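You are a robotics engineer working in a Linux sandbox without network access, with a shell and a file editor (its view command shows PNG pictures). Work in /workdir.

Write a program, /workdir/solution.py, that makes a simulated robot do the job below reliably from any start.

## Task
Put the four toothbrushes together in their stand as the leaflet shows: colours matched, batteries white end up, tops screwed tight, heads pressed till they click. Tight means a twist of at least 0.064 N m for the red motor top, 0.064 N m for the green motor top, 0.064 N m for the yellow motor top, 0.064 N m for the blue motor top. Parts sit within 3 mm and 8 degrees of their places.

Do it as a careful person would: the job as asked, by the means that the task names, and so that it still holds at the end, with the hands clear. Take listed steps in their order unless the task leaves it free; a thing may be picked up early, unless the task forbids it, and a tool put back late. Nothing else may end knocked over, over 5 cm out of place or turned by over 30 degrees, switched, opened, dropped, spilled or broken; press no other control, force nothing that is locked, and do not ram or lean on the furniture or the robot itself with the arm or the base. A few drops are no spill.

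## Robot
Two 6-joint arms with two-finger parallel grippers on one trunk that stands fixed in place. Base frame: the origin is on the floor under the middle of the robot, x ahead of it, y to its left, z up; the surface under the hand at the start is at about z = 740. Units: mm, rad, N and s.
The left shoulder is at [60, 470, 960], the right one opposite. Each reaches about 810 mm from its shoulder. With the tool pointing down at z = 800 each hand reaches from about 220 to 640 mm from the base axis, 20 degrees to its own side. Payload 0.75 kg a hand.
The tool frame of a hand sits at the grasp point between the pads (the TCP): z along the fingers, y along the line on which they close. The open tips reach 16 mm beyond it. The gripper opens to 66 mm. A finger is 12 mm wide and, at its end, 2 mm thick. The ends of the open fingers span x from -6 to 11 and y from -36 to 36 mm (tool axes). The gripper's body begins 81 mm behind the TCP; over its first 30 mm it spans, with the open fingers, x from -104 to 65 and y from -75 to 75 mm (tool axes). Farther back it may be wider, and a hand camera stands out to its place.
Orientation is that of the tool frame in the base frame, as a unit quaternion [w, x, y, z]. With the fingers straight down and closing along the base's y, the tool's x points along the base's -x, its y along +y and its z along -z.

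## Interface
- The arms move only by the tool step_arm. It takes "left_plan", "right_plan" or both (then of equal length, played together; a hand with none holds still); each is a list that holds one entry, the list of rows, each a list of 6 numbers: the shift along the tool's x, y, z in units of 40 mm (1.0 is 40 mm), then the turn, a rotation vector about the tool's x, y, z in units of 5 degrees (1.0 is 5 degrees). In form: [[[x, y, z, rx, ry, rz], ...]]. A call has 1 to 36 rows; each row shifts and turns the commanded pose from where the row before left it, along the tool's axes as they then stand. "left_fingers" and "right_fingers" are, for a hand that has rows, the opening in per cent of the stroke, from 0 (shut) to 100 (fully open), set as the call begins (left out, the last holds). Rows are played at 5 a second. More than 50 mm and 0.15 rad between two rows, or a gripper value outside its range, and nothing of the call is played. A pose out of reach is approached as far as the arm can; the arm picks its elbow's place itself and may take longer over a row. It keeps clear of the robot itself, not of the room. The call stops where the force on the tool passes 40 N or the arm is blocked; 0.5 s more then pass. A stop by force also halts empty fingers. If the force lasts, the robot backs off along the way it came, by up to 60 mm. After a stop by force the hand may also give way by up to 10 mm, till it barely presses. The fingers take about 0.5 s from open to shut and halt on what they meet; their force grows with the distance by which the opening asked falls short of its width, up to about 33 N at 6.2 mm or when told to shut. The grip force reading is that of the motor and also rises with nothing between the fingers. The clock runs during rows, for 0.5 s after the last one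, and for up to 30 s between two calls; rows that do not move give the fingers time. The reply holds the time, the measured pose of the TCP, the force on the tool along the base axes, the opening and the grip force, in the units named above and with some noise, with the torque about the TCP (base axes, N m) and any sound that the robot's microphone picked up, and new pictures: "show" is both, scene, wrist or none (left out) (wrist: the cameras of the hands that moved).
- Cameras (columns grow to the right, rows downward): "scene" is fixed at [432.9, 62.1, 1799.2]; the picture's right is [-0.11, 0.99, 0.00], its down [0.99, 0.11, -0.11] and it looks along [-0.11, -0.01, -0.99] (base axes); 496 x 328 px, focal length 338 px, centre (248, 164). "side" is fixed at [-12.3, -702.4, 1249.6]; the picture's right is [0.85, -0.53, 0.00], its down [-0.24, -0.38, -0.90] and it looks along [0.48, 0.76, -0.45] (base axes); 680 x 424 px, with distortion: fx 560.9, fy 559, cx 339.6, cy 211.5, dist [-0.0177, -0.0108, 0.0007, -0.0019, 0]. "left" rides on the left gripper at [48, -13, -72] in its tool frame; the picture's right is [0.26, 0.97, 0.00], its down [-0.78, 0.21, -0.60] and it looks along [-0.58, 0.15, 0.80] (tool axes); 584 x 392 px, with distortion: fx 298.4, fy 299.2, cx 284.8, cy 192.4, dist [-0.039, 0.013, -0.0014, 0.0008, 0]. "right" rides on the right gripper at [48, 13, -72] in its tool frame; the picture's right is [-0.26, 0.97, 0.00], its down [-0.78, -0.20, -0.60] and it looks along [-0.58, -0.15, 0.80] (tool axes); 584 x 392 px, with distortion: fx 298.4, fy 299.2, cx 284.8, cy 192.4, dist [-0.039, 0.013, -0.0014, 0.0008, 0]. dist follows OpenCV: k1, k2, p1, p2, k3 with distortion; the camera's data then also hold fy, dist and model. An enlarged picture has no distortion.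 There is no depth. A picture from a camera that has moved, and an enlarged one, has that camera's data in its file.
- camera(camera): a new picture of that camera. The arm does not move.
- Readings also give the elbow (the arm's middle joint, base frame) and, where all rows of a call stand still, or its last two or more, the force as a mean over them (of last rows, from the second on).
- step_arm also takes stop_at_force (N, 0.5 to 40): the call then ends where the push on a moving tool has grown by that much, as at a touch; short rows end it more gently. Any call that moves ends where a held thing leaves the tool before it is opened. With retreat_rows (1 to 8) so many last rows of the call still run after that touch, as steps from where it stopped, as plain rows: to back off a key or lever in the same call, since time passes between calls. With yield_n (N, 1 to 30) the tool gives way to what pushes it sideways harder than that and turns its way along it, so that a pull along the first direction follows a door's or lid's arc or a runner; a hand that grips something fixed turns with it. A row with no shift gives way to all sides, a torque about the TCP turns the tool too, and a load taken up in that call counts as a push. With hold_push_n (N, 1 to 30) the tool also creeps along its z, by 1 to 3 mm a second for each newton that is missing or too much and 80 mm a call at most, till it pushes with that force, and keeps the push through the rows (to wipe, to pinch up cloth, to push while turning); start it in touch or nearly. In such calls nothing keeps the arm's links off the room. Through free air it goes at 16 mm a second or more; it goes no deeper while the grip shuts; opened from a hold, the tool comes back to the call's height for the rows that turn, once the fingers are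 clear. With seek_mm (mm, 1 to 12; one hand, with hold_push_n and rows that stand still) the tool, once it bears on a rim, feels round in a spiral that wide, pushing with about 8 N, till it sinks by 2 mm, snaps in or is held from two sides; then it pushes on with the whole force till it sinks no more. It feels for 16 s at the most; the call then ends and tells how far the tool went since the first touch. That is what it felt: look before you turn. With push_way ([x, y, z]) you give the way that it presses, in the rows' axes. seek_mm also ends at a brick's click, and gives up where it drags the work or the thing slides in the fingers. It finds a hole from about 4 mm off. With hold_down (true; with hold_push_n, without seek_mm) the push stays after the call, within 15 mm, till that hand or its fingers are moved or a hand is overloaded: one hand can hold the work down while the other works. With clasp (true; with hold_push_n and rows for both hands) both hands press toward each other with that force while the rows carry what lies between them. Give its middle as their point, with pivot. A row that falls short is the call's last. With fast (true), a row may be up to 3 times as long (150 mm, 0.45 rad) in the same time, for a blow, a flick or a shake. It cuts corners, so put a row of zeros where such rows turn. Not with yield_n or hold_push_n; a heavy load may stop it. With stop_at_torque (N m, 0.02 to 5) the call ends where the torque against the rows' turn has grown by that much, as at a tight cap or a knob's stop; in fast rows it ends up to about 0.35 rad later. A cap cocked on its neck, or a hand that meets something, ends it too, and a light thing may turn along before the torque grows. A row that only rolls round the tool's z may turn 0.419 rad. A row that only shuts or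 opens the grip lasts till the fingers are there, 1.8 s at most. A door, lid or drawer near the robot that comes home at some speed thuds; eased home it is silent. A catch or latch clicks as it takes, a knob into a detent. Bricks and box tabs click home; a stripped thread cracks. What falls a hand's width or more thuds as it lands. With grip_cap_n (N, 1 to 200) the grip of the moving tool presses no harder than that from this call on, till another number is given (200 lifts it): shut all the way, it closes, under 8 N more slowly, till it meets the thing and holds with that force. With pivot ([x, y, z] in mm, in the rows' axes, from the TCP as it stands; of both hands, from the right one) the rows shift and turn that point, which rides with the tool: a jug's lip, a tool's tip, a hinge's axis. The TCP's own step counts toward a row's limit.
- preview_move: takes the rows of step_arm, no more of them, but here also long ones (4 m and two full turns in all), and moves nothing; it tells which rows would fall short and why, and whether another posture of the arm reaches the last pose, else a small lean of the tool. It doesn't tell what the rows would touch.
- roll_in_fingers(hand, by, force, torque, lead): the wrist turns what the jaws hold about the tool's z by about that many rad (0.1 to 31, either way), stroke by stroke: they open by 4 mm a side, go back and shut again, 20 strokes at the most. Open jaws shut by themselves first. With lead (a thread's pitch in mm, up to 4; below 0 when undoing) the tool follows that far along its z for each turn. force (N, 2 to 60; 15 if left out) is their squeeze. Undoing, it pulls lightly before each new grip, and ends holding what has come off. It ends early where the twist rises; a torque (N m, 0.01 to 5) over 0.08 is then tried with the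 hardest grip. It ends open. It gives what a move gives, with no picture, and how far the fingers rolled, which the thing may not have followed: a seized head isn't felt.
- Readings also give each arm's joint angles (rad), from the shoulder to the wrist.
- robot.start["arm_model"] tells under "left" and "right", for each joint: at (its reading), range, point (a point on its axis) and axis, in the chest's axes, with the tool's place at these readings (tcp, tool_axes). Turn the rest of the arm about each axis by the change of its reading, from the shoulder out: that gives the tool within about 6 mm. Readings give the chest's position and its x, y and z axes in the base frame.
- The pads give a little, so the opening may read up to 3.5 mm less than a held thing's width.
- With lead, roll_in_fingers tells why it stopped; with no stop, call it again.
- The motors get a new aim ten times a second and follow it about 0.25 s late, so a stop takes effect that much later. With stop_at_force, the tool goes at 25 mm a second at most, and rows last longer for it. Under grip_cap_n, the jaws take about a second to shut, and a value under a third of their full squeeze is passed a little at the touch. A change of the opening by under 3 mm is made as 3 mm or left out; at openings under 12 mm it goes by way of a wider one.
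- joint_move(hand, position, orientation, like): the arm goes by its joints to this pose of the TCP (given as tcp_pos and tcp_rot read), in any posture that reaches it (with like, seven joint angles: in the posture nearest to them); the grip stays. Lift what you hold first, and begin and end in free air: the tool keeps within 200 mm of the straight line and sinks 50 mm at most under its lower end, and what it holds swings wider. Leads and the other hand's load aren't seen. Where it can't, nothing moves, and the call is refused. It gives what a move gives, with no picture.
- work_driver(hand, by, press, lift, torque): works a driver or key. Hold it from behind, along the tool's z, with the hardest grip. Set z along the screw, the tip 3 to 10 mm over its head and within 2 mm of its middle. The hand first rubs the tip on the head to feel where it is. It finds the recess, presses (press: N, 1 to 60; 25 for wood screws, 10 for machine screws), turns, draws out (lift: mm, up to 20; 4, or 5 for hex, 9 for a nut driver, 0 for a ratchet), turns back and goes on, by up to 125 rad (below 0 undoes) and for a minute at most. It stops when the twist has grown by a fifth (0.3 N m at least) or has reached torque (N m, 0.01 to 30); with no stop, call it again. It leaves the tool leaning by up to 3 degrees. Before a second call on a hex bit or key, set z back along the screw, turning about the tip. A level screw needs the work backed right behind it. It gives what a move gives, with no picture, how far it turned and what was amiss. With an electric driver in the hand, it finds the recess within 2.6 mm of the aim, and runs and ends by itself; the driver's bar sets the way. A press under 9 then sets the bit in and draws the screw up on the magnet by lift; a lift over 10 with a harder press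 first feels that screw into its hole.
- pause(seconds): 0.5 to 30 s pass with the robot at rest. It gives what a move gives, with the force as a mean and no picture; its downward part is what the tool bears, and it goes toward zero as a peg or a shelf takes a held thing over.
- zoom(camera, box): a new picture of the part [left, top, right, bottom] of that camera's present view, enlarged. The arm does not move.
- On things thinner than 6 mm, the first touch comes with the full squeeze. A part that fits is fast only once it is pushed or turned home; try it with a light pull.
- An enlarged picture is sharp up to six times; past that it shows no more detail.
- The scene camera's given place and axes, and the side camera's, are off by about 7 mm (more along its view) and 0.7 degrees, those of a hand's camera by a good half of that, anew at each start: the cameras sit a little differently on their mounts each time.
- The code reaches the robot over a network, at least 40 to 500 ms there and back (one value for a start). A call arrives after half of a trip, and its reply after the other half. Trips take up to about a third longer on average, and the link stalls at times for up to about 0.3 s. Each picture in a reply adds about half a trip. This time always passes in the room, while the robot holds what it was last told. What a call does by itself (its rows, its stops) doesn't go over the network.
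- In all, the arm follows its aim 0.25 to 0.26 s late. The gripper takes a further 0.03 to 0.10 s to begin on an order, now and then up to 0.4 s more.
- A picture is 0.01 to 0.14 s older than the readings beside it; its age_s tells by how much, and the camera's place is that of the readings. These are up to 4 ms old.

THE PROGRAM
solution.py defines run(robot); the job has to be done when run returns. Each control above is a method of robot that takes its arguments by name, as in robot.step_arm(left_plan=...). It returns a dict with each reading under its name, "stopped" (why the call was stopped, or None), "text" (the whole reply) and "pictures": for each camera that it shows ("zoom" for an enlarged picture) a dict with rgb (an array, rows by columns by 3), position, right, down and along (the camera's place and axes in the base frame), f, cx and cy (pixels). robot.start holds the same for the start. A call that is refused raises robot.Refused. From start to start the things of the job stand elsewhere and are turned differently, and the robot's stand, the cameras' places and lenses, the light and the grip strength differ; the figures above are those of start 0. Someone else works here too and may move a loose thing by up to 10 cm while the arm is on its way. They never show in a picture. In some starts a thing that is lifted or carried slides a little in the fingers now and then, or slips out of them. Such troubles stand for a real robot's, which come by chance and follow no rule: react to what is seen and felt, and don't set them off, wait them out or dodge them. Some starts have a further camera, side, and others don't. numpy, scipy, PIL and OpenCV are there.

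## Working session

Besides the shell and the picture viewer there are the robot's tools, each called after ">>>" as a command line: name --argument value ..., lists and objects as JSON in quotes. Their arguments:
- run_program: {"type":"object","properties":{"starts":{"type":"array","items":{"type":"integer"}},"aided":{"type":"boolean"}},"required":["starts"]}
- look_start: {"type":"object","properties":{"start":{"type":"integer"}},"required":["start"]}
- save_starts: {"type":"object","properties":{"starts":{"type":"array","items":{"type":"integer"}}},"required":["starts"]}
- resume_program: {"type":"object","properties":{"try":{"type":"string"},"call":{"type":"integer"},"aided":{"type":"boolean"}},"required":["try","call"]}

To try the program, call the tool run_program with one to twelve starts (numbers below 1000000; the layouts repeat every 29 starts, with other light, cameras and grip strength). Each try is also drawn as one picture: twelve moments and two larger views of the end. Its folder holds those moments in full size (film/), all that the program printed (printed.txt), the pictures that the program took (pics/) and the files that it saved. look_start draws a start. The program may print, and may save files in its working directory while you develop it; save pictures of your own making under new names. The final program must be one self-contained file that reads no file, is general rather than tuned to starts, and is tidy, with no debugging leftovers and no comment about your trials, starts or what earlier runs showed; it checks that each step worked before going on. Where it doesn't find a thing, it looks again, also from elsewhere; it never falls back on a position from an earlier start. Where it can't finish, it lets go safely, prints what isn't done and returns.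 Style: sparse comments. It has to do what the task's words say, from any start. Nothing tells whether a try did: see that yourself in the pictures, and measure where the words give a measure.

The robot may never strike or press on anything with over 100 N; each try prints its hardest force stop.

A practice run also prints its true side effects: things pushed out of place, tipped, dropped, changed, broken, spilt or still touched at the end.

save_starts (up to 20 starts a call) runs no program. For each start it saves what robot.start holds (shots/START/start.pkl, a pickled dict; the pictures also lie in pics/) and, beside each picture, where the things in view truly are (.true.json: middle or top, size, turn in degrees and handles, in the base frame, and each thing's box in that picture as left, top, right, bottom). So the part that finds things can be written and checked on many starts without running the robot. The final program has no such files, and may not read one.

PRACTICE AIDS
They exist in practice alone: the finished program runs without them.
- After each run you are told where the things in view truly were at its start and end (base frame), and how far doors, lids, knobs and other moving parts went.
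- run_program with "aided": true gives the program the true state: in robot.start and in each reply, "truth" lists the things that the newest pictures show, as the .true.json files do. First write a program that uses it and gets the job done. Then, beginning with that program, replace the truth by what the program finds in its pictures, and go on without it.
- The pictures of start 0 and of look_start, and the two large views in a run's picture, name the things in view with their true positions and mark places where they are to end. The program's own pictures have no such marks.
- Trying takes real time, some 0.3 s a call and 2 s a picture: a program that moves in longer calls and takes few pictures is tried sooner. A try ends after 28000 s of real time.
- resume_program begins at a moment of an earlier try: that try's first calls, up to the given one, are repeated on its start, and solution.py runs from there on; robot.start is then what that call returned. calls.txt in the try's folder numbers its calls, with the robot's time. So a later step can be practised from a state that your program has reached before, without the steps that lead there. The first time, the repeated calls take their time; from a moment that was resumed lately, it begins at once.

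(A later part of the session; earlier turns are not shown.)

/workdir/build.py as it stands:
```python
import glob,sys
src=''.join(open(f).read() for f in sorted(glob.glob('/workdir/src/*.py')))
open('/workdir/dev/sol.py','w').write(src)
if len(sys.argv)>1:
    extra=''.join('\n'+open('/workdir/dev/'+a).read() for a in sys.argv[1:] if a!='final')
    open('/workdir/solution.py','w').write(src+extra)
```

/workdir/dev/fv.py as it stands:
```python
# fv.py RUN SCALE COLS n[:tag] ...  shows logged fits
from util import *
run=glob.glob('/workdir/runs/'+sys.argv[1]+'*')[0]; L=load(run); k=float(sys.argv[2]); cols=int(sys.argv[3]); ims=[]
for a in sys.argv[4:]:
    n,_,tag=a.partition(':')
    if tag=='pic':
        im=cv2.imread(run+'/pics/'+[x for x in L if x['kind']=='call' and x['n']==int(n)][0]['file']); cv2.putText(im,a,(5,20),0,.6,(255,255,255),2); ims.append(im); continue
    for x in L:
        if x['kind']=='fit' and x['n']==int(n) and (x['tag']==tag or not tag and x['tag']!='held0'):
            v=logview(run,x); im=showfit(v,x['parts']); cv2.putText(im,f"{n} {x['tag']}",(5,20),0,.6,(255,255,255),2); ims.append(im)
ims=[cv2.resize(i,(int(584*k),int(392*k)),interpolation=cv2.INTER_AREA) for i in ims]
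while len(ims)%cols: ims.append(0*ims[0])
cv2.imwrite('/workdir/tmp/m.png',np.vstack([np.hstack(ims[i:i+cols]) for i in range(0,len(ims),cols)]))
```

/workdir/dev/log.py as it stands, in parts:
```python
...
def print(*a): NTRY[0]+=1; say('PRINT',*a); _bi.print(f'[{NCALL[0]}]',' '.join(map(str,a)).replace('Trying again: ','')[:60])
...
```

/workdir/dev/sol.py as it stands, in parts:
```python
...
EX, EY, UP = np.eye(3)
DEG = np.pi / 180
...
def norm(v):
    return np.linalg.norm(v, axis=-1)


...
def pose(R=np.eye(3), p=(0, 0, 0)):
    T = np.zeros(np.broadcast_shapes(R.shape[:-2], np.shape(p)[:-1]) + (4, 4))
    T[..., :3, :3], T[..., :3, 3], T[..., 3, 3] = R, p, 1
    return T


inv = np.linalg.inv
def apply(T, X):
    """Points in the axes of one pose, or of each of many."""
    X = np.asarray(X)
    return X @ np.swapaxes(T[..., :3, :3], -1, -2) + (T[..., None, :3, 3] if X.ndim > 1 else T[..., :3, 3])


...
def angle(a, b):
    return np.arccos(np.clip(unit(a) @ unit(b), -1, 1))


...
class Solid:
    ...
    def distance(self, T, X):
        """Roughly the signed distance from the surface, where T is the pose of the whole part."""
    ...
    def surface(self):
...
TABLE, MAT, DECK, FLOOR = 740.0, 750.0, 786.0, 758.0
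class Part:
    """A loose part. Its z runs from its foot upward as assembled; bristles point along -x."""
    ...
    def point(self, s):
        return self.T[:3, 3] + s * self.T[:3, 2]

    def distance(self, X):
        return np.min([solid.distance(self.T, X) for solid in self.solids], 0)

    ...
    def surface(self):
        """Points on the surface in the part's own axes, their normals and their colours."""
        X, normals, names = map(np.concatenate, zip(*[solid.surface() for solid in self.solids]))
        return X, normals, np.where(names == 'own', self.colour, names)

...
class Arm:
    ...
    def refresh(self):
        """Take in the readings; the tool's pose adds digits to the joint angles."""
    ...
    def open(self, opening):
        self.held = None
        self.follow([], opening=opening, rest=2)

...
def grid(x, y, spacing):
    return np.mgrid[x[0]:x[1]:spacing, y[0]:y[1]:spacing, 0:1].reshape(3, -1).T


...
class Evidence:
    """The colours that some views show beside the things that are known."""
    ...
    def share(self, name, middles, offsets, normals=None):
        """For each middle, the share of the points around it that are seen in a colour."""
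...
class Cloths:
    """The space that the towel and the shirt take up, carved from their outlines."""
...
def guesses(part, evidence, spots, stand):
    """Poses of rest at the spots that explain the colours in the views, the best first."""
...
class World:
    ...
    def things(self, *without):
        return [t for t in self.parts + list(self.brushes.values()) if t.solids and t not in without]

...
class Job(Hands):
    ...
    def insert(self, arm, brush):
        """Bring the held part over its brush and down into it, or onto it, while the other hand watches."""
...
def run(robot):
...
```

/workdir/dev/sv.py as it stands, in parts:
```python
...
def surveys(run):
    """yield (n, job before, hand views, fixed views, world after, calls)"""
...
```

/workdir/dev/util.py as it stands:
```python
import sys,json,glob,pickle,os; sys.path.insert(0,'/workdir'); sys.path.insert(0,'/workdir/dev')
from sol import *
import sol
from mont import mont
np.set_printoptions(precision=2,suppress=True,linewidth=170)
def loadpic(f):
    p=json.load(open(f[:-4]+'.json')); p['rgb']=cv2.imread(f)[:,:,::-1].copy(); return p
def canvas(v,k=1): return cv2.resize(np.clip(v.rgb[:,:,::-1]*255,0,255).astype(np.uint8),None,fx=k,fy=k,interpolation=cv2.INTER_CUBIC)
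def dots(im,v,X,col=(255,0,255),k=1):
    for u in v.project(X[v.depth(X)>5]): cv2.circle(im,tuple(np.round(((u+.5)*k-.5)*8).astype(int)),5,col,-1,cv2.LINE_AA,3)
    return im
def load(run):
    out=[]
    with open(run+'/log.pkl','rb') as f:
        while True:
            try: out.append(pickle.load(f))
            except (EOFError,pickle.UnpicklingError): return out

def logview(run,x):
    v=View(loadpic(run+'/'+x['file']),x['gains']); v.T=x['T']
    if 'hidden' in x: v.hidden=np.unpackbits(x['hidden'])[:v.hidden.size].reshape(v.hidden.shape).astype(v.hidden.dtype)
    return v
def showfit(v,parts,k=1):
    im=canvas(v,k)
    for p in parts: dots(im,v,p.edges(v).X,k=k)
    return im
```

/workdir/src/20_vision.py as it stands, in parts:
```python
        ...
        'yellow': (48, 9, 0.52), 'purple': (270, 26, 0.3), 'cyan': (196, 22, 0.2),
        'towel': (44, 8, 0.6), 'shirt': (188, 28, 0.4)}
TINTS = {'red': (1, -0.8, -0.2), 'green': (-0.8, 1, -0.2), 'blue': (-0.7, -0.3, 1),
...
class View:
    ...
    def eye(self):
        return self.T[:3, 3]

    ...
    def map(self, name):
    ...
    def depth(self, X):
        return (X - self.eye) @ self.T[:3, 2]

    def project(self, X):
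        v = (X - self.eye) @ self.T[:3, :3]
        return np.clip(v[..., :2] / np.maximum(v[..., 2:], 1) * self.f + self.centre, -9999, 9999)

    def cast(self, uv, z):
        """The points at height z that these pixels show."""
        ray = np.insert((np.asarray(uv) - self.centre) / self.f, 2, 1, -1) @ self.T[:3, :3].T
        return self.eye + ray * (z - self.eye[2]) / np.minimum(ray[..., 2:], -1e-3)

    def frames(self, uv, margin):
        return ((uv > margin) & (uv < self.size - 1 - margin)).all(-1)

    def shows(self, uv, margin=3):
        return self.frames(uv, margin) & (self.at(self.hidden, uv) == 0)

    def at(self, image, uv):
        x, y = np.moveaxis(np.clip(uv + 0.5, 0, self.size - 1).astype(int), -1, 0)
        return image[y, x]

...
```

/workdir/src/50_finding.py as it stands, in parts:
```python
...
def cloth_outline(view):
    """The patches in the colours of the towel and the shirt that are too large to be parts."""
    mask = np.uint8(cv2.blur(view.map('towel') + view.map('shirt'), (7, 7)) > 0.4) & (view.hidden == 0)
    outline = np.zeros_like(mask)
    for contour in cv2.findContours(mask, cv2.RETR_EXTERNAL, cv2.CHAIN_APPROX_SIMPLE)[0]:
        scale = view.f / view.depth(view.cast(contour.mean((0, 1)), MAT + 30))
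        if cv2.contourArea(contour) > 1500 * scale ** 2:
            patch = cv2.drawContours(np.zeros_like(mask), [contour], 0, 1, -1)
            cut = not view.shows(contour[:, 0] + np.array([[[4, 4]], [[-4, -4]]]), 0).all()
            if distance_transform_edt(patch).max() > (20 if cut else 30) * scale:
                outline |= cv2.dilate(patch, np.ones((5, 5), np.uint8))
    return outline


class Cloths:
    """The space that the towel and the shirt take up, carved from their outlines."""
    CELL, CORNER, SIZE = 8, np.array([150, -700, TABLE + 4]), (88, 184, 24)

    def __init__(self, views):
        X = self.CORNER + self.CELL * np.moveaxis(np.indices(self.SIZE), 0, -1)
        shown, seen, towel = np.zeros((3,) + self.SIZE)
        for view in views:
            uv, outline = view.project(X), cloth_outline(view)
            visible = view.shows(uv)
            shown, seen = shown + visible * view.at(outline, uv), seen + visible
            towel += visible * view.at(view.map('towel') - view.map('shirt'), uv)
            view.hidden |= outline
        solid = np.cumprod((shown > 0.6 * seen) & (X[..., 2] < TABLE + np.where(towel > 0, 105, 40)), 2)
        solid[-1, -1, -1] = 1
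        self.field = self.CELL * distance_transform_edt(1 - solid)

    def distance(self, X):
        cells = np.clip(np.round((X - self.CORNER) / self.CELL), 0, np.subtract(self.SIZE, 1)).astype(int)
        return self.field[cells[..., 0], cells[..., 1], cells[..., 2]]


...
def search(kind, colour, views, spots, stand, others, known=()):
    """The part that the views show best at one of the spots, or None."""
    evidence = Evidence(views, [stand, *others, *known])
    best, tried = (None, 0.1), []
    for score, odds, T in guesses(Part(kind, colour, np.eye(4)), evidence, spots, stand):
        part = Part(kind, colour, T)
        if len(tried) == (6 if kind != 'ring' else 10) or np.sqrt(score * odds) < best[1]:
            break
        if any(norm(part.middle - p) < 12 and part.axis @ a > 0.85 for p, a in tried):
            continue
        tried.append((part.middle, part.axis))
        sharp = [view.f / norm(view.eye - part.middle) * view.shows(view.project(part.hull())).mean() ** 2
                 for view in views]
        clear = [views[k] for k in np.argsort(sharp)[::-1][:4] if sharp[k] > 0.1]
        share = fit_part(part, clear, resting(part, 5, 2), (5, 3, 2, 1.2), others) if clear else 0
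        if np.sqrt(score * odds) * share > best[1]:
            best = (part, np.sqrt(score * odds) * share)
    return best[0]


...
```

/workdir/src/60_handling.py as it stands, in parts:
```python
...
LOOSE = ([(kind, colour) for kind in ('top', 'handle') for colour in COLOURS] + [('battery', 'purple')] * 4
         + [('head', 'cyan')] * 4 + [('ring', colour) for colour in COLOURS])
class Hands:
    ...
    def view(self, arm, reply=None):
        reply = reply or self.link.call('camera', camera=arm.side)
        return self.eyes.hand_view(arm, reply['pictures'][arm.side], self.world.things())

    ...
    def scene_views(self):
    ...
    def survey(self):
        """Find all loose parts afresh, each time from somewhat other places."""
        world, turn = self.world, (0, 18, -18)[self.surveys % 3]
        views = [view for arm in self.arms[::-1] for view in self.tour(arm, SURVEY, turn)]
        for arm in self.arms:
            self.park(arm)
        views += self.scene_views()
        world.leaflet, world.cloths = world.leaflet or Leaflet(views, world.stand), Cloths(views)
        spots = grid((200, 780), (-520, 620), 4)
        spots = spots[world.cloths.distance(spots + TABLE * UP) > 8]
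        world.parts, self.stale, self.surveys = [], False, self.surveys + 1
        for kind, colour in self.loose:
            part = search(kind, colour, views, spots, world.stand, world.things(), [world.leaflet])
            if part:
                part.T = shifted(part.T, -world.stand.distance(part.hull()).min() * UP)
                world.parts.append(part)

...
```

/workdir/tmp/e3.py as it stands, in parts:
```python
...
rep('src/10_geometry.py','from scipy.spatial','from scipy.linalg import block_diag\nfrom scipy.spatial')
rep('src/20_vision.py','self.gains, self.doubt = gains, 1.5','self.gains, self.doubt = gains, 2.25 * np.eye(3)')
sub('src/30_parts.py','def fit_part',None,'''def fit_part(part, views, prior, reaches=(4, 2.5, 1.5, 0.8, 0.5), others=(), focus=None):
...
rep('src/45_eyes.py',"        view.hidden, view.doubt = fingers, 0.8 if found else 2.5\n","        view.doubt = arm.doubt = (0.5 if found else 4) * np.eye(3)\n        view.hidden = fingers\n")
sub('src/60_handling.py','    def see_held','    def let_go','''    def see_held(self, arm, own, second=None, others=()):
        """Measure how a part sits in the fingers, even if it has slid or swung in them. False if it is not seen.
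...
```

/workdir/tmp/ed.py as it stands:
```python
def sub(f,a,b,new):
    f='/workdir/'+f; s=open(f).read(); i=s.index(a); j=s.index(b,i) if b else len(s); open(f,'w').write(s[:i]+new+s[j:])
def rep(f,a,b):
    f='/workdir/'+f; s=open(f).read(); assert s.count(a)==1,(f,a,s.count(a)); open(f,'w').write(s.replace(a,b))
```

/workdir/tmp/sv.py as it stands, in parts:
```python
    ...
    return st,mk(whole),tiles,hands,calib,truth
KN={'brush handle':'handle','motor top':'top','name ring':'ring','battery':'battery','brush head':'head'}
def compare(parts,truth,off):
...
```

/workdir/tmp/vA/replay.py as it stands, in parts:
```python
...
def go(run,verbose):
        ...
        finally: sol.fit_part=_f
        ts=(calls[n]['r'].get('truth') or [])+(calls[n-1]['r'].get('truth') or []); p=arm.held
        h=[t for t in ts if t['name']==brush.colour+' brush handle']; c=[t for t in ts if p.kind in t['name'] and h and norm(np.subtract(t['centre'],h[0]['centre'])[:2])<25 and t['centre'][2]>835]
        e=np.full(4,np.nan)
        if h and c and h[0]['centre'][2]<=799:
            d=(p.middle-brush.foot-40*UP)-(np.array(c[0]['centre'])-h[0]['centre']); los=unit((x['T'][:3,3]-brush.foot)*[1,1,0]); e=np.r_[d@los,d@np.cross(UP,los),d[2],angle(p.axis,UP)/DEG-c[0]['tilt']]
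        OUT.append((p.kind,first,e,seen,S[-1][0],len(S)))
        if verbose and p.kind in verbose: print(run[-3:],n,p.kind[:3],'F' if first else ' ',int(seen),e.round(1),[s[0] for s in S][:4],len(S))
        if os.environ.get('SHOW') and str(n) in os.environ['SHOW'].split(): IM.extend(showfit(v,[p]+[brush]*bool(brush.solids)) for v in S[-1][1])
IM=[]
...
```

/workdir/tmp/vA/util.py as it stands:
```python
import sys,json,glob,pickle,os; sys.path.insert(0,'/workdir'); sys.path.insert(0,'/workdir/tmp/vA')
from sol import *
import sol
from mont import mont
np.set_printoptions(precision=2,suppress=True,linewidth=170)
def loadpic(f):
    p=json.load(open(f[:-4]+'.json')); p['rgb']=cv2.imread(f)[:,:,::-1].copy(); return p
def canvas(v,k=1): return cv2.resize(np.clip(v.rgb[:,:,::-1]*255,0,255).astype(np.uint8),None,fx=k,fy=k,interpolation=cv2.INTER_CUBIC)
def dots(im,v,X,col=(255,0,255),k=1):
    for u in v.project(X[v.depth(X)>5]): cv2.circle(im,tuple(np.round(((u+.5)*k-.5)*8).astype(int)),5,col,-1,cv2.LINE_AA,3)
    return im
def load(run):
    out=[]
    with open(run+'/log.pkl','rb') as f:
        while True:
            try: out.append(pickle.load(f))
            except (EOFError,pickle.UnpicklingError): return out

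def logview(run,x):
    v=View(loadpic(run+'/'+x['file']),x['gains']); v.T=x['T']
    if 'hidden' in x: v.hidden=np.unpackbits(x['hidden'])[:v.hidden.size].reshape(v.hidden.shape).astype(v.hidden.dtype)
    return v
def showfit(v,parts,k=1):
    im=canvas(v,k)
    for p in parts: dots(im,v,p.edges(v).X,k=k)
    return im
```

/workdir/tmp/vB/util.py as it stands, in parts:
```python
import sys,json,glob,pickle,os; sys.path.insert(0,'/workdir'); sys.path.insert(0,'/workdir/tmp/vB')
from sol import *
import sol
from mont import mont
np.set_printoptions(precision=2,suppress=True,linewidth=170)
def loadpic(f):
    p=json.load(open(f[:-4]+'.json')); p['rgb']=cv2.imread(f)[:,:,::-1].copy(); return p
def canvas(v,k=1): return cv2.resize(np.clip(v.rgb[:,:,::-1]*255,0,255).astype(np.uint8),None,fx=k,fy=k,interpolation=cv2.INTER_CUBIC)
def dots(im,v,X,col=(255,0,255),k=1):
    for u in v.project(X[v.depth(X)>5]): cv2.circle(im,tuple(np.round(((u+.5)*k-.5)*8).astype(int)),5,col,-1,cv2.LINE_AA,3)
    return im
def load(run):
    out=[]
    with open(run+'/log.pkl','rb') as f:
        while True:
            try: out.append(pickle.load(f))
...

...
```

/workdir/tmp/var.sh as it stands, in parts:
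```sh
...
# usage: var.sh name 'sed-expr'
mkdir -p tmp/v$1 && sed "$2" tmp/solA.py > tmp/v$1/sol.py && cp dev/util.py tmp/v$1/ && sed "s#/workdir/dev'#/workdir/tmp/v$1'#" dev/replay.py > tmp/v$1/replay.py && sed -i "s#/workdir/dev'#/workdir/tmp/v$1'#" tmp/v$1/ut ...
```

```bash
cd /workdir && python3 - <<'E'
s=open('dev/replay.py').read()
s=s.replace("        if os.environ.get('SHOW')","""        if os.environ.get('BEAR') and p.kind in verbose and not first:
            m=n+1; out=[]
            while m in calls and calls[m]['name']=='step_arm' and arm.side+'_plan' in calls[m]['kw'] and m<n+14:
                fl.readings=calls[m]['r']; arm.refresh(); kw=calls[m]['kw']
                if 'hold_push_n' in kw or 'snap' in calls[m]['r']['text'] or (m+1 in calls and 'hold_push_n' in calls[m+1]['kw']): out.append(('seek' if 'seek_mm' in kw else 'bear' if 'hold_push_n' in kw else 'SNAP' if 'snap' in calls[m]['r']['text'] else 'pre')+str((p.point(0)-brush.foot).round(1)))
                m+=1
            print('   B',run[-3:],n,round(float(S[-1][0]),2),*out)
        if os.environ.get('SHOW')""")
open('dev/replay.py','w').write(s)
E
export OMP_NUM_THREADS=1 OPENBLAS_NUM_THREADS=1 BEAR=1; (for s in 117 118 121; do python3 dev/replay.py 033_start$s head; done > tmp/r1.txt) & (for s in 120 122 123 125 127; do python3 dev/replay.py 033_start$s head; done > tmp/r2.txt); wait; cat tmp/r1.txt tmp/r2.txt | grep "   B" | sed 's/  */ /g'
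```

```text
 B 117 764 0.91 pre[ -2. 0.1 150.5] bear[ -1.2 -0.6 150.2] SNAP[ -1.7 -1.3 125.1]
 B 117 799 0.93 pre[ 0.4 -0.4 147.6] bear[ -0. -1.1 143.6] SNAP[ -0.2 0.1 134.6]
 B 117 827 0.91 pre[ -0.3 -5.1 150.6] bear[ 0.6 -6.3 150.7] seek[ -2.5 -2.4 150.4]
 B 117 839 0.89 pre[ -1.5 -4.6 151.3] bear[ -0.9 -4.9 150. ] seek[ -1.4 -4.8 149.9]
 B 117 853 0.81 pre[ -5.6 -0.5 153.4] bear[ -5. -1.4 150.6]
 B 117 914 0.88 pre[ 0.2 5.3 150.3] bear[ -0.9 2.8 150.3] seek[ -4.7 4.3 150.7]
 B 117 927 0.93 pre[ -2.9 2.9 150.1] bear[ -1.5 5.1 150.1] seek[ -4.8 4.1 150.3]
 B 117 942 0.91 pre[ -7.3 0.7 151.5] bear[ -6.9 0.5 150.8] seek[ -7.5 -0.4 150.5]
 B 117 953 0.91 pre[-11. 2.8 149.7] bear[ -9.7 6.8 135.8]
 B 118 731 0.89 pre[ -5.2 -1.8 150.9] bear[ -3.6 -1.7 150.3]
 B 118 791 0.62
 B 118 815 0.74 pre[ 1.2 -3. 150.2] bear[ 2. -2. 150.1] seek[ 4.4 -1.4 150.1]
 B 118 825 0.88 pre[ -0.3 -3.1 150.5] bear[ -0.2 -2.1 150.1] seek[ 4.7 -3.6 150.3]
 B 118 837 0.88 pre[ -3.2 2.1 150.1] bear[ -2.2 3.4 150. ] seek[ 1.3 2.1 150.2]
 B 118 848 0.86 pre[ -0.7 2.6 150.5] bear[ 0. 4. 149.8] seek[ 1.9 1.6 150. ]
 B 118 860 0.91
 B 118 884 0.86 pre[ 0.7 -1.1 149.2] bear[ 2.3 0.3 145.3] SNAP[ 2.1 0.4 135.4]
 B 118 934 0.82 pre[ 0.3 1.2 147. ] bear[ 1.8 0.6 145.5] SNAP[ 1.7 1.9 134.6]
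 B 118 985 0.91 pre[ 0.3 -0. 146.2] bear[ 0.9 -0.2 144.8] SNAP[ 0.5 0.3 134.6]
 B 118 1014 0.81 pre[ 1.3 5.8 149.9] bear[ 1. 5.2 149.8] seek[ -1.3 3.4 149.5]
 B 118 1026 0.87 pre[ 1.8 3.2 150.2] bear[ 3.1 4.3 150.3] seek[ 2.5 5.5 150.4]
 B 118 1040 0.84 pre[ -0.2 3.3 149.4] bear[ -0.2 3.5 149.4] seek[ -2.7 4.2 149.4]
 B 118 1052 0.81 pre[ -1.1 2. 150.1] bear[ -0.1 3.1 149.9] seek[ 1.1 2.2 149.6]
 B 118 1064 0.17 pre[ -0.5 1.2 155.6] bear[ 0.8 3. 149. ]
 B 121 785 0.89 pre[ 0.8 0.6 145. ] bear[ 0.9 1. 143.4] SNAP[ 0.7 0.6 135.4]
 B 121 812 0.81 pre[ -0. 1.9 151.8] bear[ 0.7 3.1 150. ] seek[ 3.8 7. 150.4]
 B 121 821 0.83 pre[ 0. -0.7 147.9] bear[ 0.6 0.6 145. ] SNAP[ 1.4 -0.2 134.6]
 B 121 870 0.92 pre[ -0.2 0.2 146.4] bear[ 1.1 -1.3 142.9] SNAP[ 1. -0.4 134.2]
 B 120 876 0.89
 B 122 911 0.94 pre[ -0.3 0.6 149.5] bear[ 0.1 1.1 149.5] seek[ -3.1 -1.1 150. ]
 B 122 923 0.94 pre[ 3.6 0.4 150. ] bear[ 6.3 0.9 150.1] seek[ 5.5 0.8 149.6]
 B 122 938 0.91 pre[ -0.2 0.2 151.5] bear[ 1.6 1.8 144.2] SNAP[ 2.5 1.7 135.9]
 B 122 1015 0.91 pre[ -1.2 0.1 147.5] bear[ 0.3 -0.6 144.1] SNAP[ -0.2 0.4 134.4]
 B 122 1047 0.88 pre[-13.6 -3.6 150. ] bear[-11.2 -2.1 136.4]
 B 122 1110 0.89 pre[ -0.3 0.1 146.5] bear[ 0.9 -0.5 143.8] SNAP[ 0.6 -1.1 135.5]
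 B 123 931 0.88 pre[ -0.4 0.2 148. ] bear[ 0.1 1.1 145.4] SNAP[ 0. 0.1 134.8]
 B 123 983 0.78 pre[ -0.4 3.4 150.2] bear[ -0.3 4. 150.3] seek[ 0. 0.3 150.1]
 B 123 994 0.79 pre[ -0.6 4.4 150.8] bear[ 0.2 5.4 150.8] seek[ -0.1 2.3 150.8]
 B 123 1007 0.75
 B 123 1031 0.87 pre[ -2.3 3.9 150.5] bear[ -2.3 5.4 150.6] seek[ -1.6 2.2 150.3]
 B 123 1042 0.88 pre[ -0.3 2.7 150.4] bear[ -0.1 3.1 150.3] seek[ 4.3 3.5 150.5]
 B 123 1053 0.8
 B 123 1076 0.88 pre[ 0.5 0.5 146.9] bear[ 1.5 1.8 145.3] SNAP[ 2.2 0.4 134.3]
 B 123 1151 0.87 pre[ 0.7 -0.5 151.8] bear[ 0.2 0.3 149.9] seek[ 5.6 0.5 141. ] SNAP[ 5.4 1.8 134.7]
 B 125 972 0.88 pre[ 0.8 0.8 148.3] bear[ 1.6 1.2 145. ] SNAP[ 1.4 -0. 133.6]
 B 127 786 0.88 pre[ 1.2 6.4 154.4] bear[ 4.5 10.9 144.7]
```

```bash
cd /workdir && cat > tmp/a.py <<'E'
import sys; sys.path.insert(0,'/workdir/dev')
from sv import *
S,k=sys.argv[1],int(sys.argv[2])
n,job,hands,fixed,w,calls=list(surveys(f'/workdir/runs/033_start{S}'))[k]
views=hands+fixed; st=w.stand; before=[v.hidden.copy() for v in views]; cl=Cloths(views)
spots = grid((200, 780), (-520, 620), 4); spots = spots[cl.distance(spots + TABLE * UP) > 8]
others=[p for p in w.things() if p.kind!='head']
ev=Evidence(views,[st,*others,w.leaflet])
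g=guesses(Part('head','cyan',np.eye(4)),ev,spots,st); tried=[]
for s,o,T in g:
    if any(norm(T[:3,3]-t)<12 for t in tried): continue
    tried.append(T[:3,3]); print(round(s,2),o,apply(inv(st.T),T[:3,3]).round(),T[:3,2].round(1))
    if len(tried)>7: break
for y in (-235,-175,175,235):
    p=Part('head','cyan',st.T@pose(p=[88,y,MAT])); X,nn,names=p.surface()
    print(y,[round(float(ev.share(c,p.T[None,:3,3],X[names==c],nn[names==c])[0]),2) for c in('cyan','white')])
ims=[]
for v,f in zip(views,ev.free):
    if v.frames(v.project(np.array([520,-430,760.])),-30):
        im=canvas(v); im[f==0]=im[f==0]//2+np.uint8([0,0,90]); im[(v.map('cyan')>.5)&(f>0)]=(255,255,0); ims.append(cv2.resize(im,(438,294),interpolation=cv2.INTER_AREA))
ims=ims[:8]; ims+=[0*ims[0]]*(-len(ims)%4); cv2.imwrite('/workdir/tmp/m.png',np.vstack([np.hstack(ims[i:i+4]) for i in range(0,len(ims),4)]))
E
export OMP_NUM_THREADS=1 OPENBLAS_NUM_THREADS=1; python3 tmp/a.py 126 0; python3 tmp/a.py 124 0
```

```text
0.44 1 [ 89. 234. 750.] [0. 0. 1.]
0.43 1 [ 121. -465.  740.] [0. 0. 1.]
0.42 1 [ 89. 174. 750.] [0. 0. 1.]
0.4 1 [ 133. -469.  740.] [0. 0. 1.]
0.39 1 [ 114. -440.  740.] [0. 0. 1.]
0.37 1 [ 128. -454.  740.] [0. 0. 1.]
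0.31 1 [ 110. -458.  740.] [0. 0. 1.]
0.27 1 [ 123. -478.  740.] [0. 0. 1.]
-235 [0.42, 0.66]
-175 [0.56, 0.62]
175 [0.45, 0.64]
235 [0.52, 0.64]
0.43 1 [ 124. -460.  740.] [0. 0. 1.]
0.41 1 [ 116. -448.  740.] [0. 0. 1.]
0.4 1 [ 112. -436.  740.] [0. 0. 1.]
0.4 1 [ 132. -472.  740.] [0. 0. 1.]
0.39 1 [ 111. -469.  740.] [0. 0. 1.]
0.37 1 [  98. -473.  740.] [0. 0. 1.]
0.35 1 [  89. -230.  750.] [0. 0. 1.]
0.32 1 [ 109. -457.  740.] [0. 0. 1.]
-235 [0.49, 0.62]
-175 [0.51, 0.58]
175 [0.43, 0.55]
235 [0.44, 0.58]
```

View /workdir/tmp/m.png

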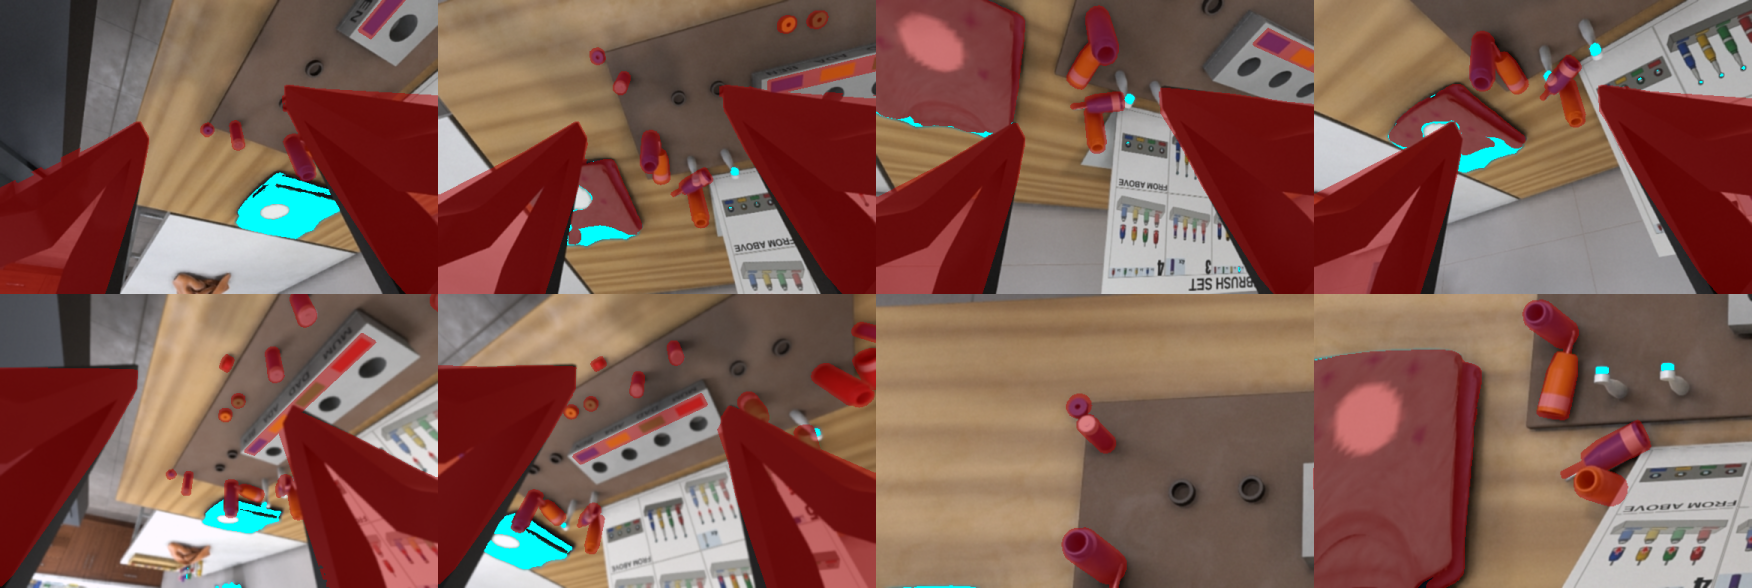

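```bash
cd /workdir && cat > tmp/e.py <<'E'
import sys; sys.path.insert(0,'/workdir/tmp')
from ed import *
rep('src/20_vision.py',"'shirt': (188, 28, 0.4)","'shirt': (182, 28, 0.2)")
f='src/50_finding.py'
sub(f,"    mask = np.uint8(cv2.blur(view.map('towel')","\n\nclass Cloths",'''    outline = np.zeros_like(view.hidden)
    for name, breadth in (('towel', 10), ('shirt', 3)):
        mask = np.uint8(cv2.blur(view.map(name), (7, 7)) > 0.4) & (view.hidden == 0)
        for contour in cv2.findContours(mask, cv2.RETR_EXTERNAL, cv2.CHAIN_APPROX_SIMPLE)[0]:
            scale = view.f / view.depth(view.cast(contour.mean((0, 1)), MAT + 30))
            if cv2.contourArea(contour) > 1500 * scale ** 2:
                patch = cv2.fillConvexPoly(0 * mask, cv2.convexHull(contour), 1) if name == 'shirt' else cv2.drawContours(0 * mask, [contour], 0, 1, -1)
                cut = not view.shows(contour[:, 0] + np.array([[[4, 4]], [[-4, -4]]]), 0).all()
                if distance_transform_edt(patch).max() > (2 if cut else 3) * breadth * scale:
                    outline |= cv2.dilate(patch, np.ones((5, 5), np.uint8))
    return outline
''')
f='src/60_handling.py'
rep(f,"""        views += self.scene_views()
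        world.leaflet,""","""        self.identify(views + self.scene_views())

    def identify(self, views):
        world = self.world
        world.leaflet,""")
rep(f,"world, turn = self.world, (0, 18, -18)[self.surveys % 3]","turn = (0, 18, -18)[self.surveys % 3]")
E
python3 tmp/e.py; python3 build.py; cat > dev/svt.py <<'E'
import sys; sys.path.insert(0,'/workdir/dev')
from sv import *
KN={'brush handle':'handle','motor top':'top','name ring':'ring','battery':'battery','brush head':'head'}
import inspect as I
src=I.getsource(sol.search).replace("    return best[0]","    if best[0]: best[0].q=best[1]\n    return best[0]"); exec(src,sol.__dict__)
for a in sys.argv[1:]:
    S,*ks=a.split(':'); run=glob.glob(f'/workdir/runs/03*_start{S}')[-1]
    for k,(n,job,hands,fixed,w,calls) in enumerate(surveys(run)):
        if ks and str(k) not in ks: continue
        t0=time.time(); job.world.brushes=w.brushes
        job.loose=[x for x in LOOSE if x[1] not in w.brushes or x[0] not in w.brushes[x[1]].kinds]
        for kind,c in(('battery','purple'),('head','cyan')):
            for b in w.brushes.values():
                if kind in b.kinds: job.loose.remove((kind,c))
        job.identify(hands+fixed); st=w.stand; out=[]
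        truth=[t for m in range(n-21,n+1) if m in calls for t in calls[m]['r'].get('truth') or []]
        for p in job.world.parts:
            c=[t for t in truth if KN.get(t['name'].split(' ',1)[1])==p.kind and (p.kind in('battery','head') or t['name'].startswith(p.colour))]
            t=min(c,key=lambda t:norm(t['centre']-p.middle)) if c else None; tl=angle(p.axis,UP)/DEG; L=apply(inv(st.T),p.middle)
            onpin=p.kind=='head' and abs(L[0]-88)<3 and abs(abs(abs(L[1])-205)-30)<3 and tl<3
            good=onpin or t and norm(t['centre']-p.middle)<16 and (abs(tl-t['tilt'])<15 or p.kind=='ring' and abs(180-tl-t['tilt'])<25)
            if not good or p.q<.3: out.append(f"{'' if good else '?'}{p}{L[:2].round().astype(int)}t{tl:.0f}q{p.q:.2f}"+(f"(T{t['tilt']})" if t and not good and norm(t['centre']-p.middle)<30 else ''))
        cl=job.world.cloths; X=cl.CORNER+cl.CELL*np.argwhere(cl.field[:-1,:-1,0]==0).__array__()@np.eye(2,3)
        print(S,k,n,f'{len(job.world.parts)}/{len(job.loose)}',f'{time.time()-t0:.0f}s','cloth',[(X[:,1]*s>0).sum() for s in(1,-1)],*out,flush=True)
E
export OMP_NUM_THREADS=1 OPENBLAS_NUM_THREADS=1; time (python3 dev/svt.py 116 117:0:1:2 118:0:1:2:3 119 120:0:1:2:3 121:0:1:2:3:6 > tmp/r1.txt & python3 dev/svt.py 122:0:1:2 123:0:1:2:4 124 125:0:1:3 126 127:0:1:2:3 > tmp/r2.txt; wait); cat tmp/r1.txt tmp/r2.txt | sed 's/np.int64//g'
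```

```text
116 0 43 20/20 21s cloth [(454), (920)] ?blue top[  52 -175]t89q0.66 ?yellow top[ 112 -274]t89q0.47
116 1 433 11/11 14s cloth [(468), (836)] ?yellow top[ 112 -277]t89q0.46 green top[204 249]t92q0.25 ?head[  87 -239]t0q0.53 head[ 72 171]t0q0.27 ?head[  81 -182]t1q0.26 head[ 89 234]t0q0.17 ?yellow ring[-122 -195]t49q0.20(T0) green ring[-100  302]t0q0.30
117 0 43 20/20 19s cloth [(316), (898)] ?blue top[ 156 -270]t102q0.50 ?yellow top[  51 -228]t89q0.70 head[ 91 172]t0q0.27
117 1 896 1/2 4s cloth [(401), (823)]
117 2 997 1/2 3s cloth [(476), (724)] head[28  6]t91q0.16
118 0 43 19/20 20s cloth [(555), (850)] ?blue top[ 170 -263]t88q0.58
118 1 694 5/5 10s cloth [(551), (794)]
118 2 776 4/4 8s cloth [(489), (729)] ?head[ -14 -366]t95q0.16
118 3 1112 1/1 3s cloth [(720), (842)] head[-103   10]t89q0.17
119 0 46 20/20 21s cloth [(429), (932)] ?blue top[ 135 -270]t90q0.50 ?red top[186 258]t89q0.52(T91)
120 0 43 20/20 21s cloth [(79), (884)] ?blue top[  72 -283]t88q0.57 ?yellow top[ 156 -289]t91q0.49 ?battery[ -54 -337]t0q0.38(T0) battery[-132  -95]t0q0.24 ?blue ring[-131  -44]t94q0.37(T0) ?yellow ring[ -38 -264]t85q0.38(T0)
120 1 907 3/4 8s cloth [(561), (845)] ?head[ -32 -387]t0q0.23
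120 2 929 3/4 9s cloth [(414), (728)] ?head[ -31 -387]t0q0.27
120 3 951 4/4 8s cloth [(606), (883)] ?head[ -32 -387]t0q0.30 ?head[  58 -408]t89q0.12
121 0 43 20/20 19s cloth [(647), (903)] ?blue top[  30 -175]t0q0.62 ?yellow top[  37 -284]t90q0.66 head[ 92 173]t0q0.25
121 1 119 18/18 19s cloth [(504), (815)] ?blue top[  30 -175]t0q0.59 ?yellow top[  38 -286]t90q0.68 head[ 89 230]t1q0.28
121 2 553 9/9 8s cloth [(446), (754)]
121 3 748 4/4 5s cloth [(605), (873)]
121 6 904 1/1 2s cloth [(624), (866)]
122 0 43 20/20 21s cloth [(504), (904)] ?blue top[  30 -175]t0q0.54 ?yellow top[ 112 -305]t89q0.59 ?green ring[-34 331]t91q0.41(T53)
122 1 1094 2/2 4s cloth [(480), (828)] ?head[-101  -13]t89q0.34
122 2 1145 1/1 2s cloth [(518), (778)] ?head[-102  -13]t89q0.37
123 0 48 20/20 20s cloth [(547), (909)] ?blue top[  53 -274]t90q0.54 ?yellow top[ 136 -307]t90q0.29 ?green top[165 267]t90q0.47(T91) ?red top[ 63 293]t89q0.68(T91) ?blue handle[ 153 -267]t0q0.63(T0) ?yellow handle[  47 -221]t0q0.71(T0) ?green handle[ -3 386]t94q0.69(T90) ?red handle[ 31 234]t0q0.69(T0) ?battery[-41 205]t0q0.65(T0) ?battery[  -5 -266]t0q0.58(T0) ?battery[-112  244]t0q0.46(T0) ?battery[-105 -332]t0q0.32(T0) ?head[ 92 232]t0q0.37(T0) ?blue ring[-86 -65]t0q0.75(T0) ?yellow ring[ -21 -337]t0q0.67(T0) ?green ring[-118  159]t0q0.70(T0) ?red ring[-90  88]t0q0.78(T0)
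123 1 677 9/9 11s cloth [(346), (885)] ?yellow top[  -9 -506]t88q0.21 ?head[  91 -235]t0q0.61 ?head[  91 -175]t0q0.58 ?head[ 90 232]t0q0.40(T0) head[ 90 173]t0q0.27 ?blue ring[-88 -64]t0q0.65(T0) ?yellow ring[ -22 -337]t0q0.56(T0) ?green ring[-119  158]t0q0.44(T0) ?red ring[-92  88]t0q0.75(T0)
123 2 916 4/4 7s cloth [(443), (760)] ?head[ 92 175]t0q0.50(T0)
123 4 1188 1/1 3s cloth [(332), (892)] head[ 89 173]t0q0.30
124 0 43 20/20 21s cloth [(703), (887)] ?blue top[ 151 -246]t89q0.51 ?yellow top[  72 -289]t90q0.43 ?blue ring[  76 -381]t81q0.30
124 1 1062 4/4 8s cloth [(509), (827)]
124 2 1084 4/4 7s cloth [(497), (772)]
125 0 43 20/20 20s cloth [(686), (892)] ?blue top[ 176 -245]t89q0.58 ?yellow top[  90 -295]t0q0.54 ?green top[ 36 228]t91q0.60(T91) ?red top[ 79 270]t91q0.59(T91) ?blue handle[  43 -177]t0q0.65(T0) ?yellow handle[  32 -235]t0q0.55(T0) ?green handle[ 26 292]t0q0.38(T0) ?red handle[147 251]t0q0.63(T0) ?battery[-63 256]t0q0.62(T0) ?battery[ -96 -272]t0q0.51(T0) ?battery[ -70 -312]t0q0.50(T0) ?battery[-108   84]t0q0.48(T0) ?head[  76 -176]t0q0.34 ?head[ 92 173]t0q0.25(T0) ?blue ring[-104   46]t0q0.79(T0) ?yellow ring[ -39 -271]t0q0.76(T0) ?green ring[-136    4]t91q0.45(T90) ?red ring[-104  116]t0q0.70(T0)
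125 1 1010 4/4 6s cloth [(573), (842)] ?head[ 208 -394]t90q0.13
125 3 1052 4/4 7s cloth [(692), (875)] ?head[269 -39]t0q0.12
126 0 43 20/20 21s cloth [(696), (880)] ?blue top[  30 -175]t0q0.62 ?yellow top[ 137 -242]t89q0.37
127 0 43 20/20 20s cloth [(688), (859)] ?blue top[  31 -314]t89q0.63 ?yellow top[ 197 -325]t89q0.30
127 1 831 3/4 7s cloth [(71), (847)] head[ 90 174]t0q0.30
127 2 852 3/4 5s cloth [(445), (773)]
127 3 880 3/4 5s cloth [(622), (856)] head[ 87 230]t0q0.27
real	5m32.992s
user	10m15.671s
sys	0m3.600s
```

```bash
cd /workdir && cat > tmp/a.py <<'E'
import sys; sys.path.insert(0,'/workdir/dev')
from sv import *
ims=[]
for S,k in ((120,0),(127,1)):
    n,job,hands,fixed,w,calls=list(surveys(f'/workdir/runs/033_start{S}'))[k]
    views=hands+fixed; st=w.stand; cl=Cloths(views); X=cl.CORNER+cl.CELL*np.argwhere(cl.field[:-1,:-1,:]==0); X=X[X[:,1]>0]; print(X.mean(0),X.min(0),X.max(0)); row=[]
    for v in views:
        if v.frames(v.project(X.mean(0)),-10):
            im=canvas(v); m=v.hidden>0; im[m]=im[m]//2+np.uint8([90,0,0]); row.append(cv2.resize(im,(350,235),interpolation=cv2.INTER_AREA))
    row=row[-10:]; ims+=row+[0*row[0]]*(10-len(row))
cv2.imwrite('/workdir/tmp/m.png',np.vstack([np.hstack(ims[i:i+5]) for i in range(0,len(ims),5)]))
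E
export OMP_NUM_THREADS=1 OPENBLAS_NUM_THREADS=1; python3 tmp/a.py
```

```text
[512.43 463.71 773.04] [470. 436. 744.] [582. 508. 840.]
[607.78 512.81 760.95] [566. 460. 744.] [646. 580. 800.]
```

View /workdir/tmp/m.png

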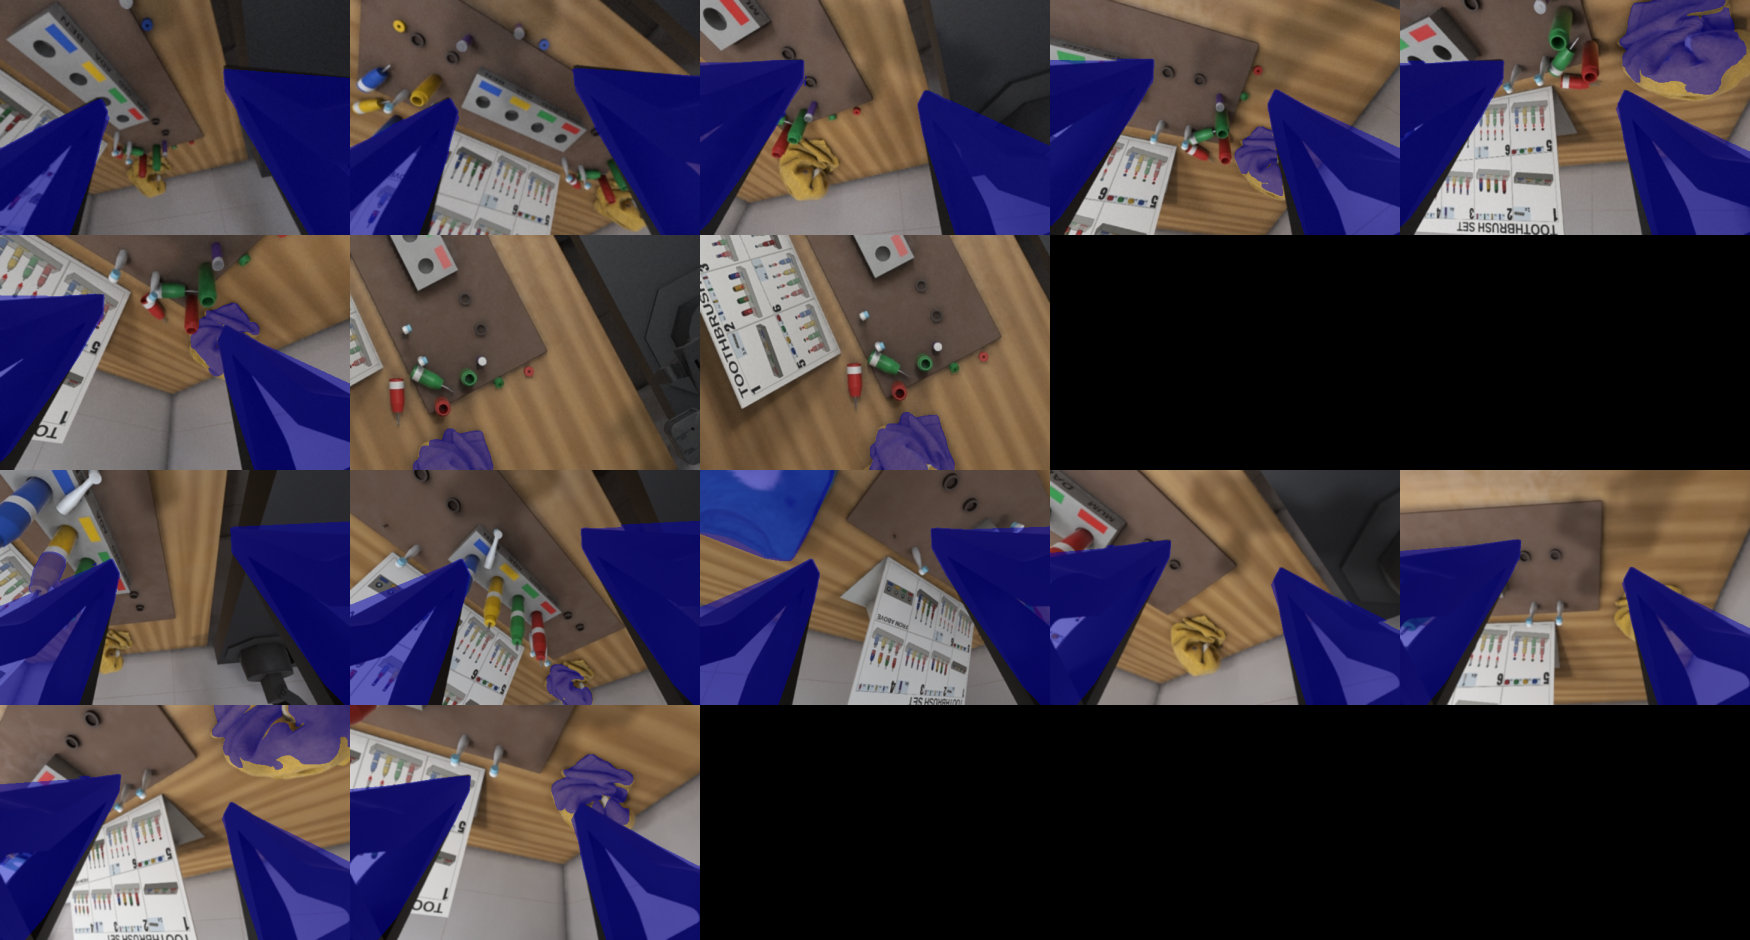

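```bash
cd /workdir && cat > tmp/e.py <<'E'
import sys; sys.path.insert(0,'/workdir/tmp')
from ed import *
f='src/50_finding.py'
sub(f,"                patch = cv2.fillConvexPoly(0 * mask","                cut = not","""                patch = cv2.drawContours(0 * mask, [cv2.convexHull(contour) if name == 'shirt' else contour], 0, 1, -1)
""")
sub(f,"        shown, seen, towel = np.zeros((3,)","        solid[-1, -1, -1]","""        seen, outlined, tinted, towel = np.zeros((4,) + self.SIZE)
        for view in views:
            uv, outline = view.project(X), cloth_outline(view)
            visible, tint = view.shows(uv), cv2.blur(view.map('towel') + view.map('shirt'), (9, 9)) > 0.2
            seen, outlined = seen + visible, outlined + visible * view.at(outline, uv)
            tinted += visible * view.at(outline | tint, uv)
            towel += visible * view.at(view.map('towel') - view.map('shirt'), uv)
            view.hidden |= outline
        solid = np.cumprod((tinted > 0.65 * seen) & (outlined > 0.2 * seen)
                           & (X[..., 2] < TABLE + np.where(towel > 0, 105, 40)), 2)
""")
s=open('/workdir/dev/svt.py').read().replace("if not good or p.q<.3:","if os.environ.get('ALL') or (t or p.kind!='top') and not good or p.q<.3:").replace("norm(t['centre']-p.middle)<16","norm(t['centre']-p.middle)<26"); open('/workdir/dev/svt.py','w').write(s)
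E
python3 tmp/e.py; python3 build.py; export OMP_NUM_THREADS=1 OPENBLAS_NUM_THREADS=1; (ALL=1 python3 dev/svt.py 117:1:2 120:1:2 127:1:2  > tmp/r1.txt & python3 dev/svt.py 120:0 118:0 > tmp/r2.txt; wait); cat tmp/r1.txt tmp/r2.txt | sed 's/np.int64//g'; grep -a "found" runs/033_start118/log.txt | head -1 | cut -c300-
```

```text
117 1 896 1/2 3s cloth [(587), (832)] head[  90 -175]t0q0.56
117 2 997 1/2 3s cloth [(521), (733)] head[28  6]t91q0.16
120 1 907 3/4 7s cloth [(622), (844)] head[  88 -175]t0q0.44 head[ 87 173]t0q0.38 ?head[ -32 -387]t0q0.23
120 2 929 3/4 8s cloth [(526), (753)] head[ 87 174]t0q0.55 head[  87 -175]t0q0.31 ?head[ -31 -387]t0q0.27
127 1 831 3/4 7s cloth [(520), (853)] head[  89 -175]t0q0.56 head[ 89 233]t0q0.38 head[ 90 174]t0q0.30
127 2 852 3/4 6s cloth [(495), (773)] head[ 90 175]t0q0.53 head[ 89 233]t0q0.53 head[  91 -175]t0q0.51
120 0 43 20/20 20s cloth [(374), (884)] battery[-132  -95]t0q0.24 ?blue ring[-131  -44]t94q0.37(T0)
118 0 43 20/20 20s cloth [(769), (842)]
ry[320  26 775]t0 battery[ 352 -223  775]t0 head[ 506 -172  785]t0 head[ 507 -112  785]t0 head[508 237 785]t0 head[508 296 785]t0 blue ring[ 349 -179  754]t0 green ring[425 396 745]t0 red ring[309 177 754]t0
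```

```bash
cd /workdir && cat > tmp/a.py <<'E'
import sys; sys.path.insert(0,'/workdir/dev')
from sv import *
rows=[]
for S,k in ((117,1),(117,2),(120,1),(127,1),(118,3),(125,1)):
    n,job,hands,fixed,w,calls=list(surveys(f'/workdir/runs/033_start{S}'))[k]; st=w.stand
    tr={tuple(t['centre'])+(t['tilt'],) for m in range(n-21,n+1) if m in calls for t in calls[m]['r'].get('truth') or [] if 'head' in t['name']}
    print(S,k,[(apply(inv(st.T),np.array(t[:3])).round().astype(int).tolist(),t[3]) for t in tr])
E
export OMP_NUM_THREADS=1 OPENBLAS_NUM_THREADS=1; python3 tmp/a.py; ls runs/033_start120 | head -50 | tr '\n' ' '
```

```text
117 1 [([-19, 72, 790], 97), ([99, -170, 784], 0), ([20, -87, 928], 0), ([19, 98, 927], 1)]
117 2 [([-19, 72, 790], 98), ([19, 98, 927], 0), ([20, -87, 928], 0), ([24, 4, 793], 94)]
120 1 [([68, 214, 757], 87), ([101, 168, 784], 0)]
127 1 [([97, 234, 784], 0), ([98, -176, 784], 0), ([-26, -86, 789], 99), ([98, 174, 784], 0)]
118 3 [([17, 28, 927], 0), ([-96, 9, 757], 90), ([15, 89, 927], 0)]
125 1 [([3, -113, 927], 1), ([79, 155, 784], 0), ([84, -195, 784], 0), ([78, 215, 784], 0)]
calls.txt film film.png log.pkl log.txt pics printed.txt solution.py state_140.pkl state_165.pkl state_190.pkl state_214.pkl state_237.pkl state_261.pkl state_289.pkl state_318.pkl state_355.pkl state_402.pkl state_43.pkl state_436.pkl state_462.pkl state_530.pkl state_571.pkl state_600.pkl state_636.pkl state_66.pkl state_663.pkl state_711.pkl state_746.pkl state_762.pkl state_785.pkl state_809.pkl state_832.pkl state_860.pkl state_885.pkl state_886.pkl state_908.pkl state_91.pkl state_930.pkl state_973.pkl 
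```

```bash
cd /workdir && grep -a -n "red handle" runs/033_start126/log.txt | cut -c1-230 | sed -E 's/found.*(red handle\[[^]]*\]t[0-9]+).*/found \1/' | head; python3 dev/fv.py 033_start126 0.7 4 $(grep -a "measure red handle\|inspect red handle" runs/033_start126/log.txt | head -3 | sed -E 's/^\[([0-9]+) .*(measure|inspect).*/\1:\2/' | tr '\n' ' ')
```

```text
26:[43 120s] found 20 of 20 blue top[ 412 -165  790]t0 yellow top[ 520 -232  755]t90 green top[513 356 755]t87 red top[566 294 753]t90 blue handle[ 572 -288  780]t0 yellow handle[ 412 -225  790]t0 green handle[412 304 790]t0 red h
49:[66 199s] plan red handle left cost 8.91 take 80 give 80 open 35.80 tip s 56.26 
51:[66 199s]  plan red handle left cost 8.91 take 80 give 80 open 35.80 tip s 56.26 
53:[69 210s]   refind red handle False [376.  382.6 753.8]
54:[69 210s]  measure red handle True moved [ 0.8  1.5 -1. ] tilt 90 nudge [ 0.  0. -1.] [0.8, 0.51, 0.13, 0.79, 0.79, 0.8, 0.79, 0.78] TRUE [368.0, 382.0, 753.0] t90 y-173.0
55:[69 210s]  plan red handle left cost 7.78 take 70 give 70 open 35.80 tip s 42.92 
71:[93 266s]  inspect red handle True [-0.6  0.1  0.7] [ 0.1 -0.2  0.8] [0.77, 0.62, 0.68, 0.74] TRUE [384.0, 100.0, 798.0] t180 y-14.0
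```

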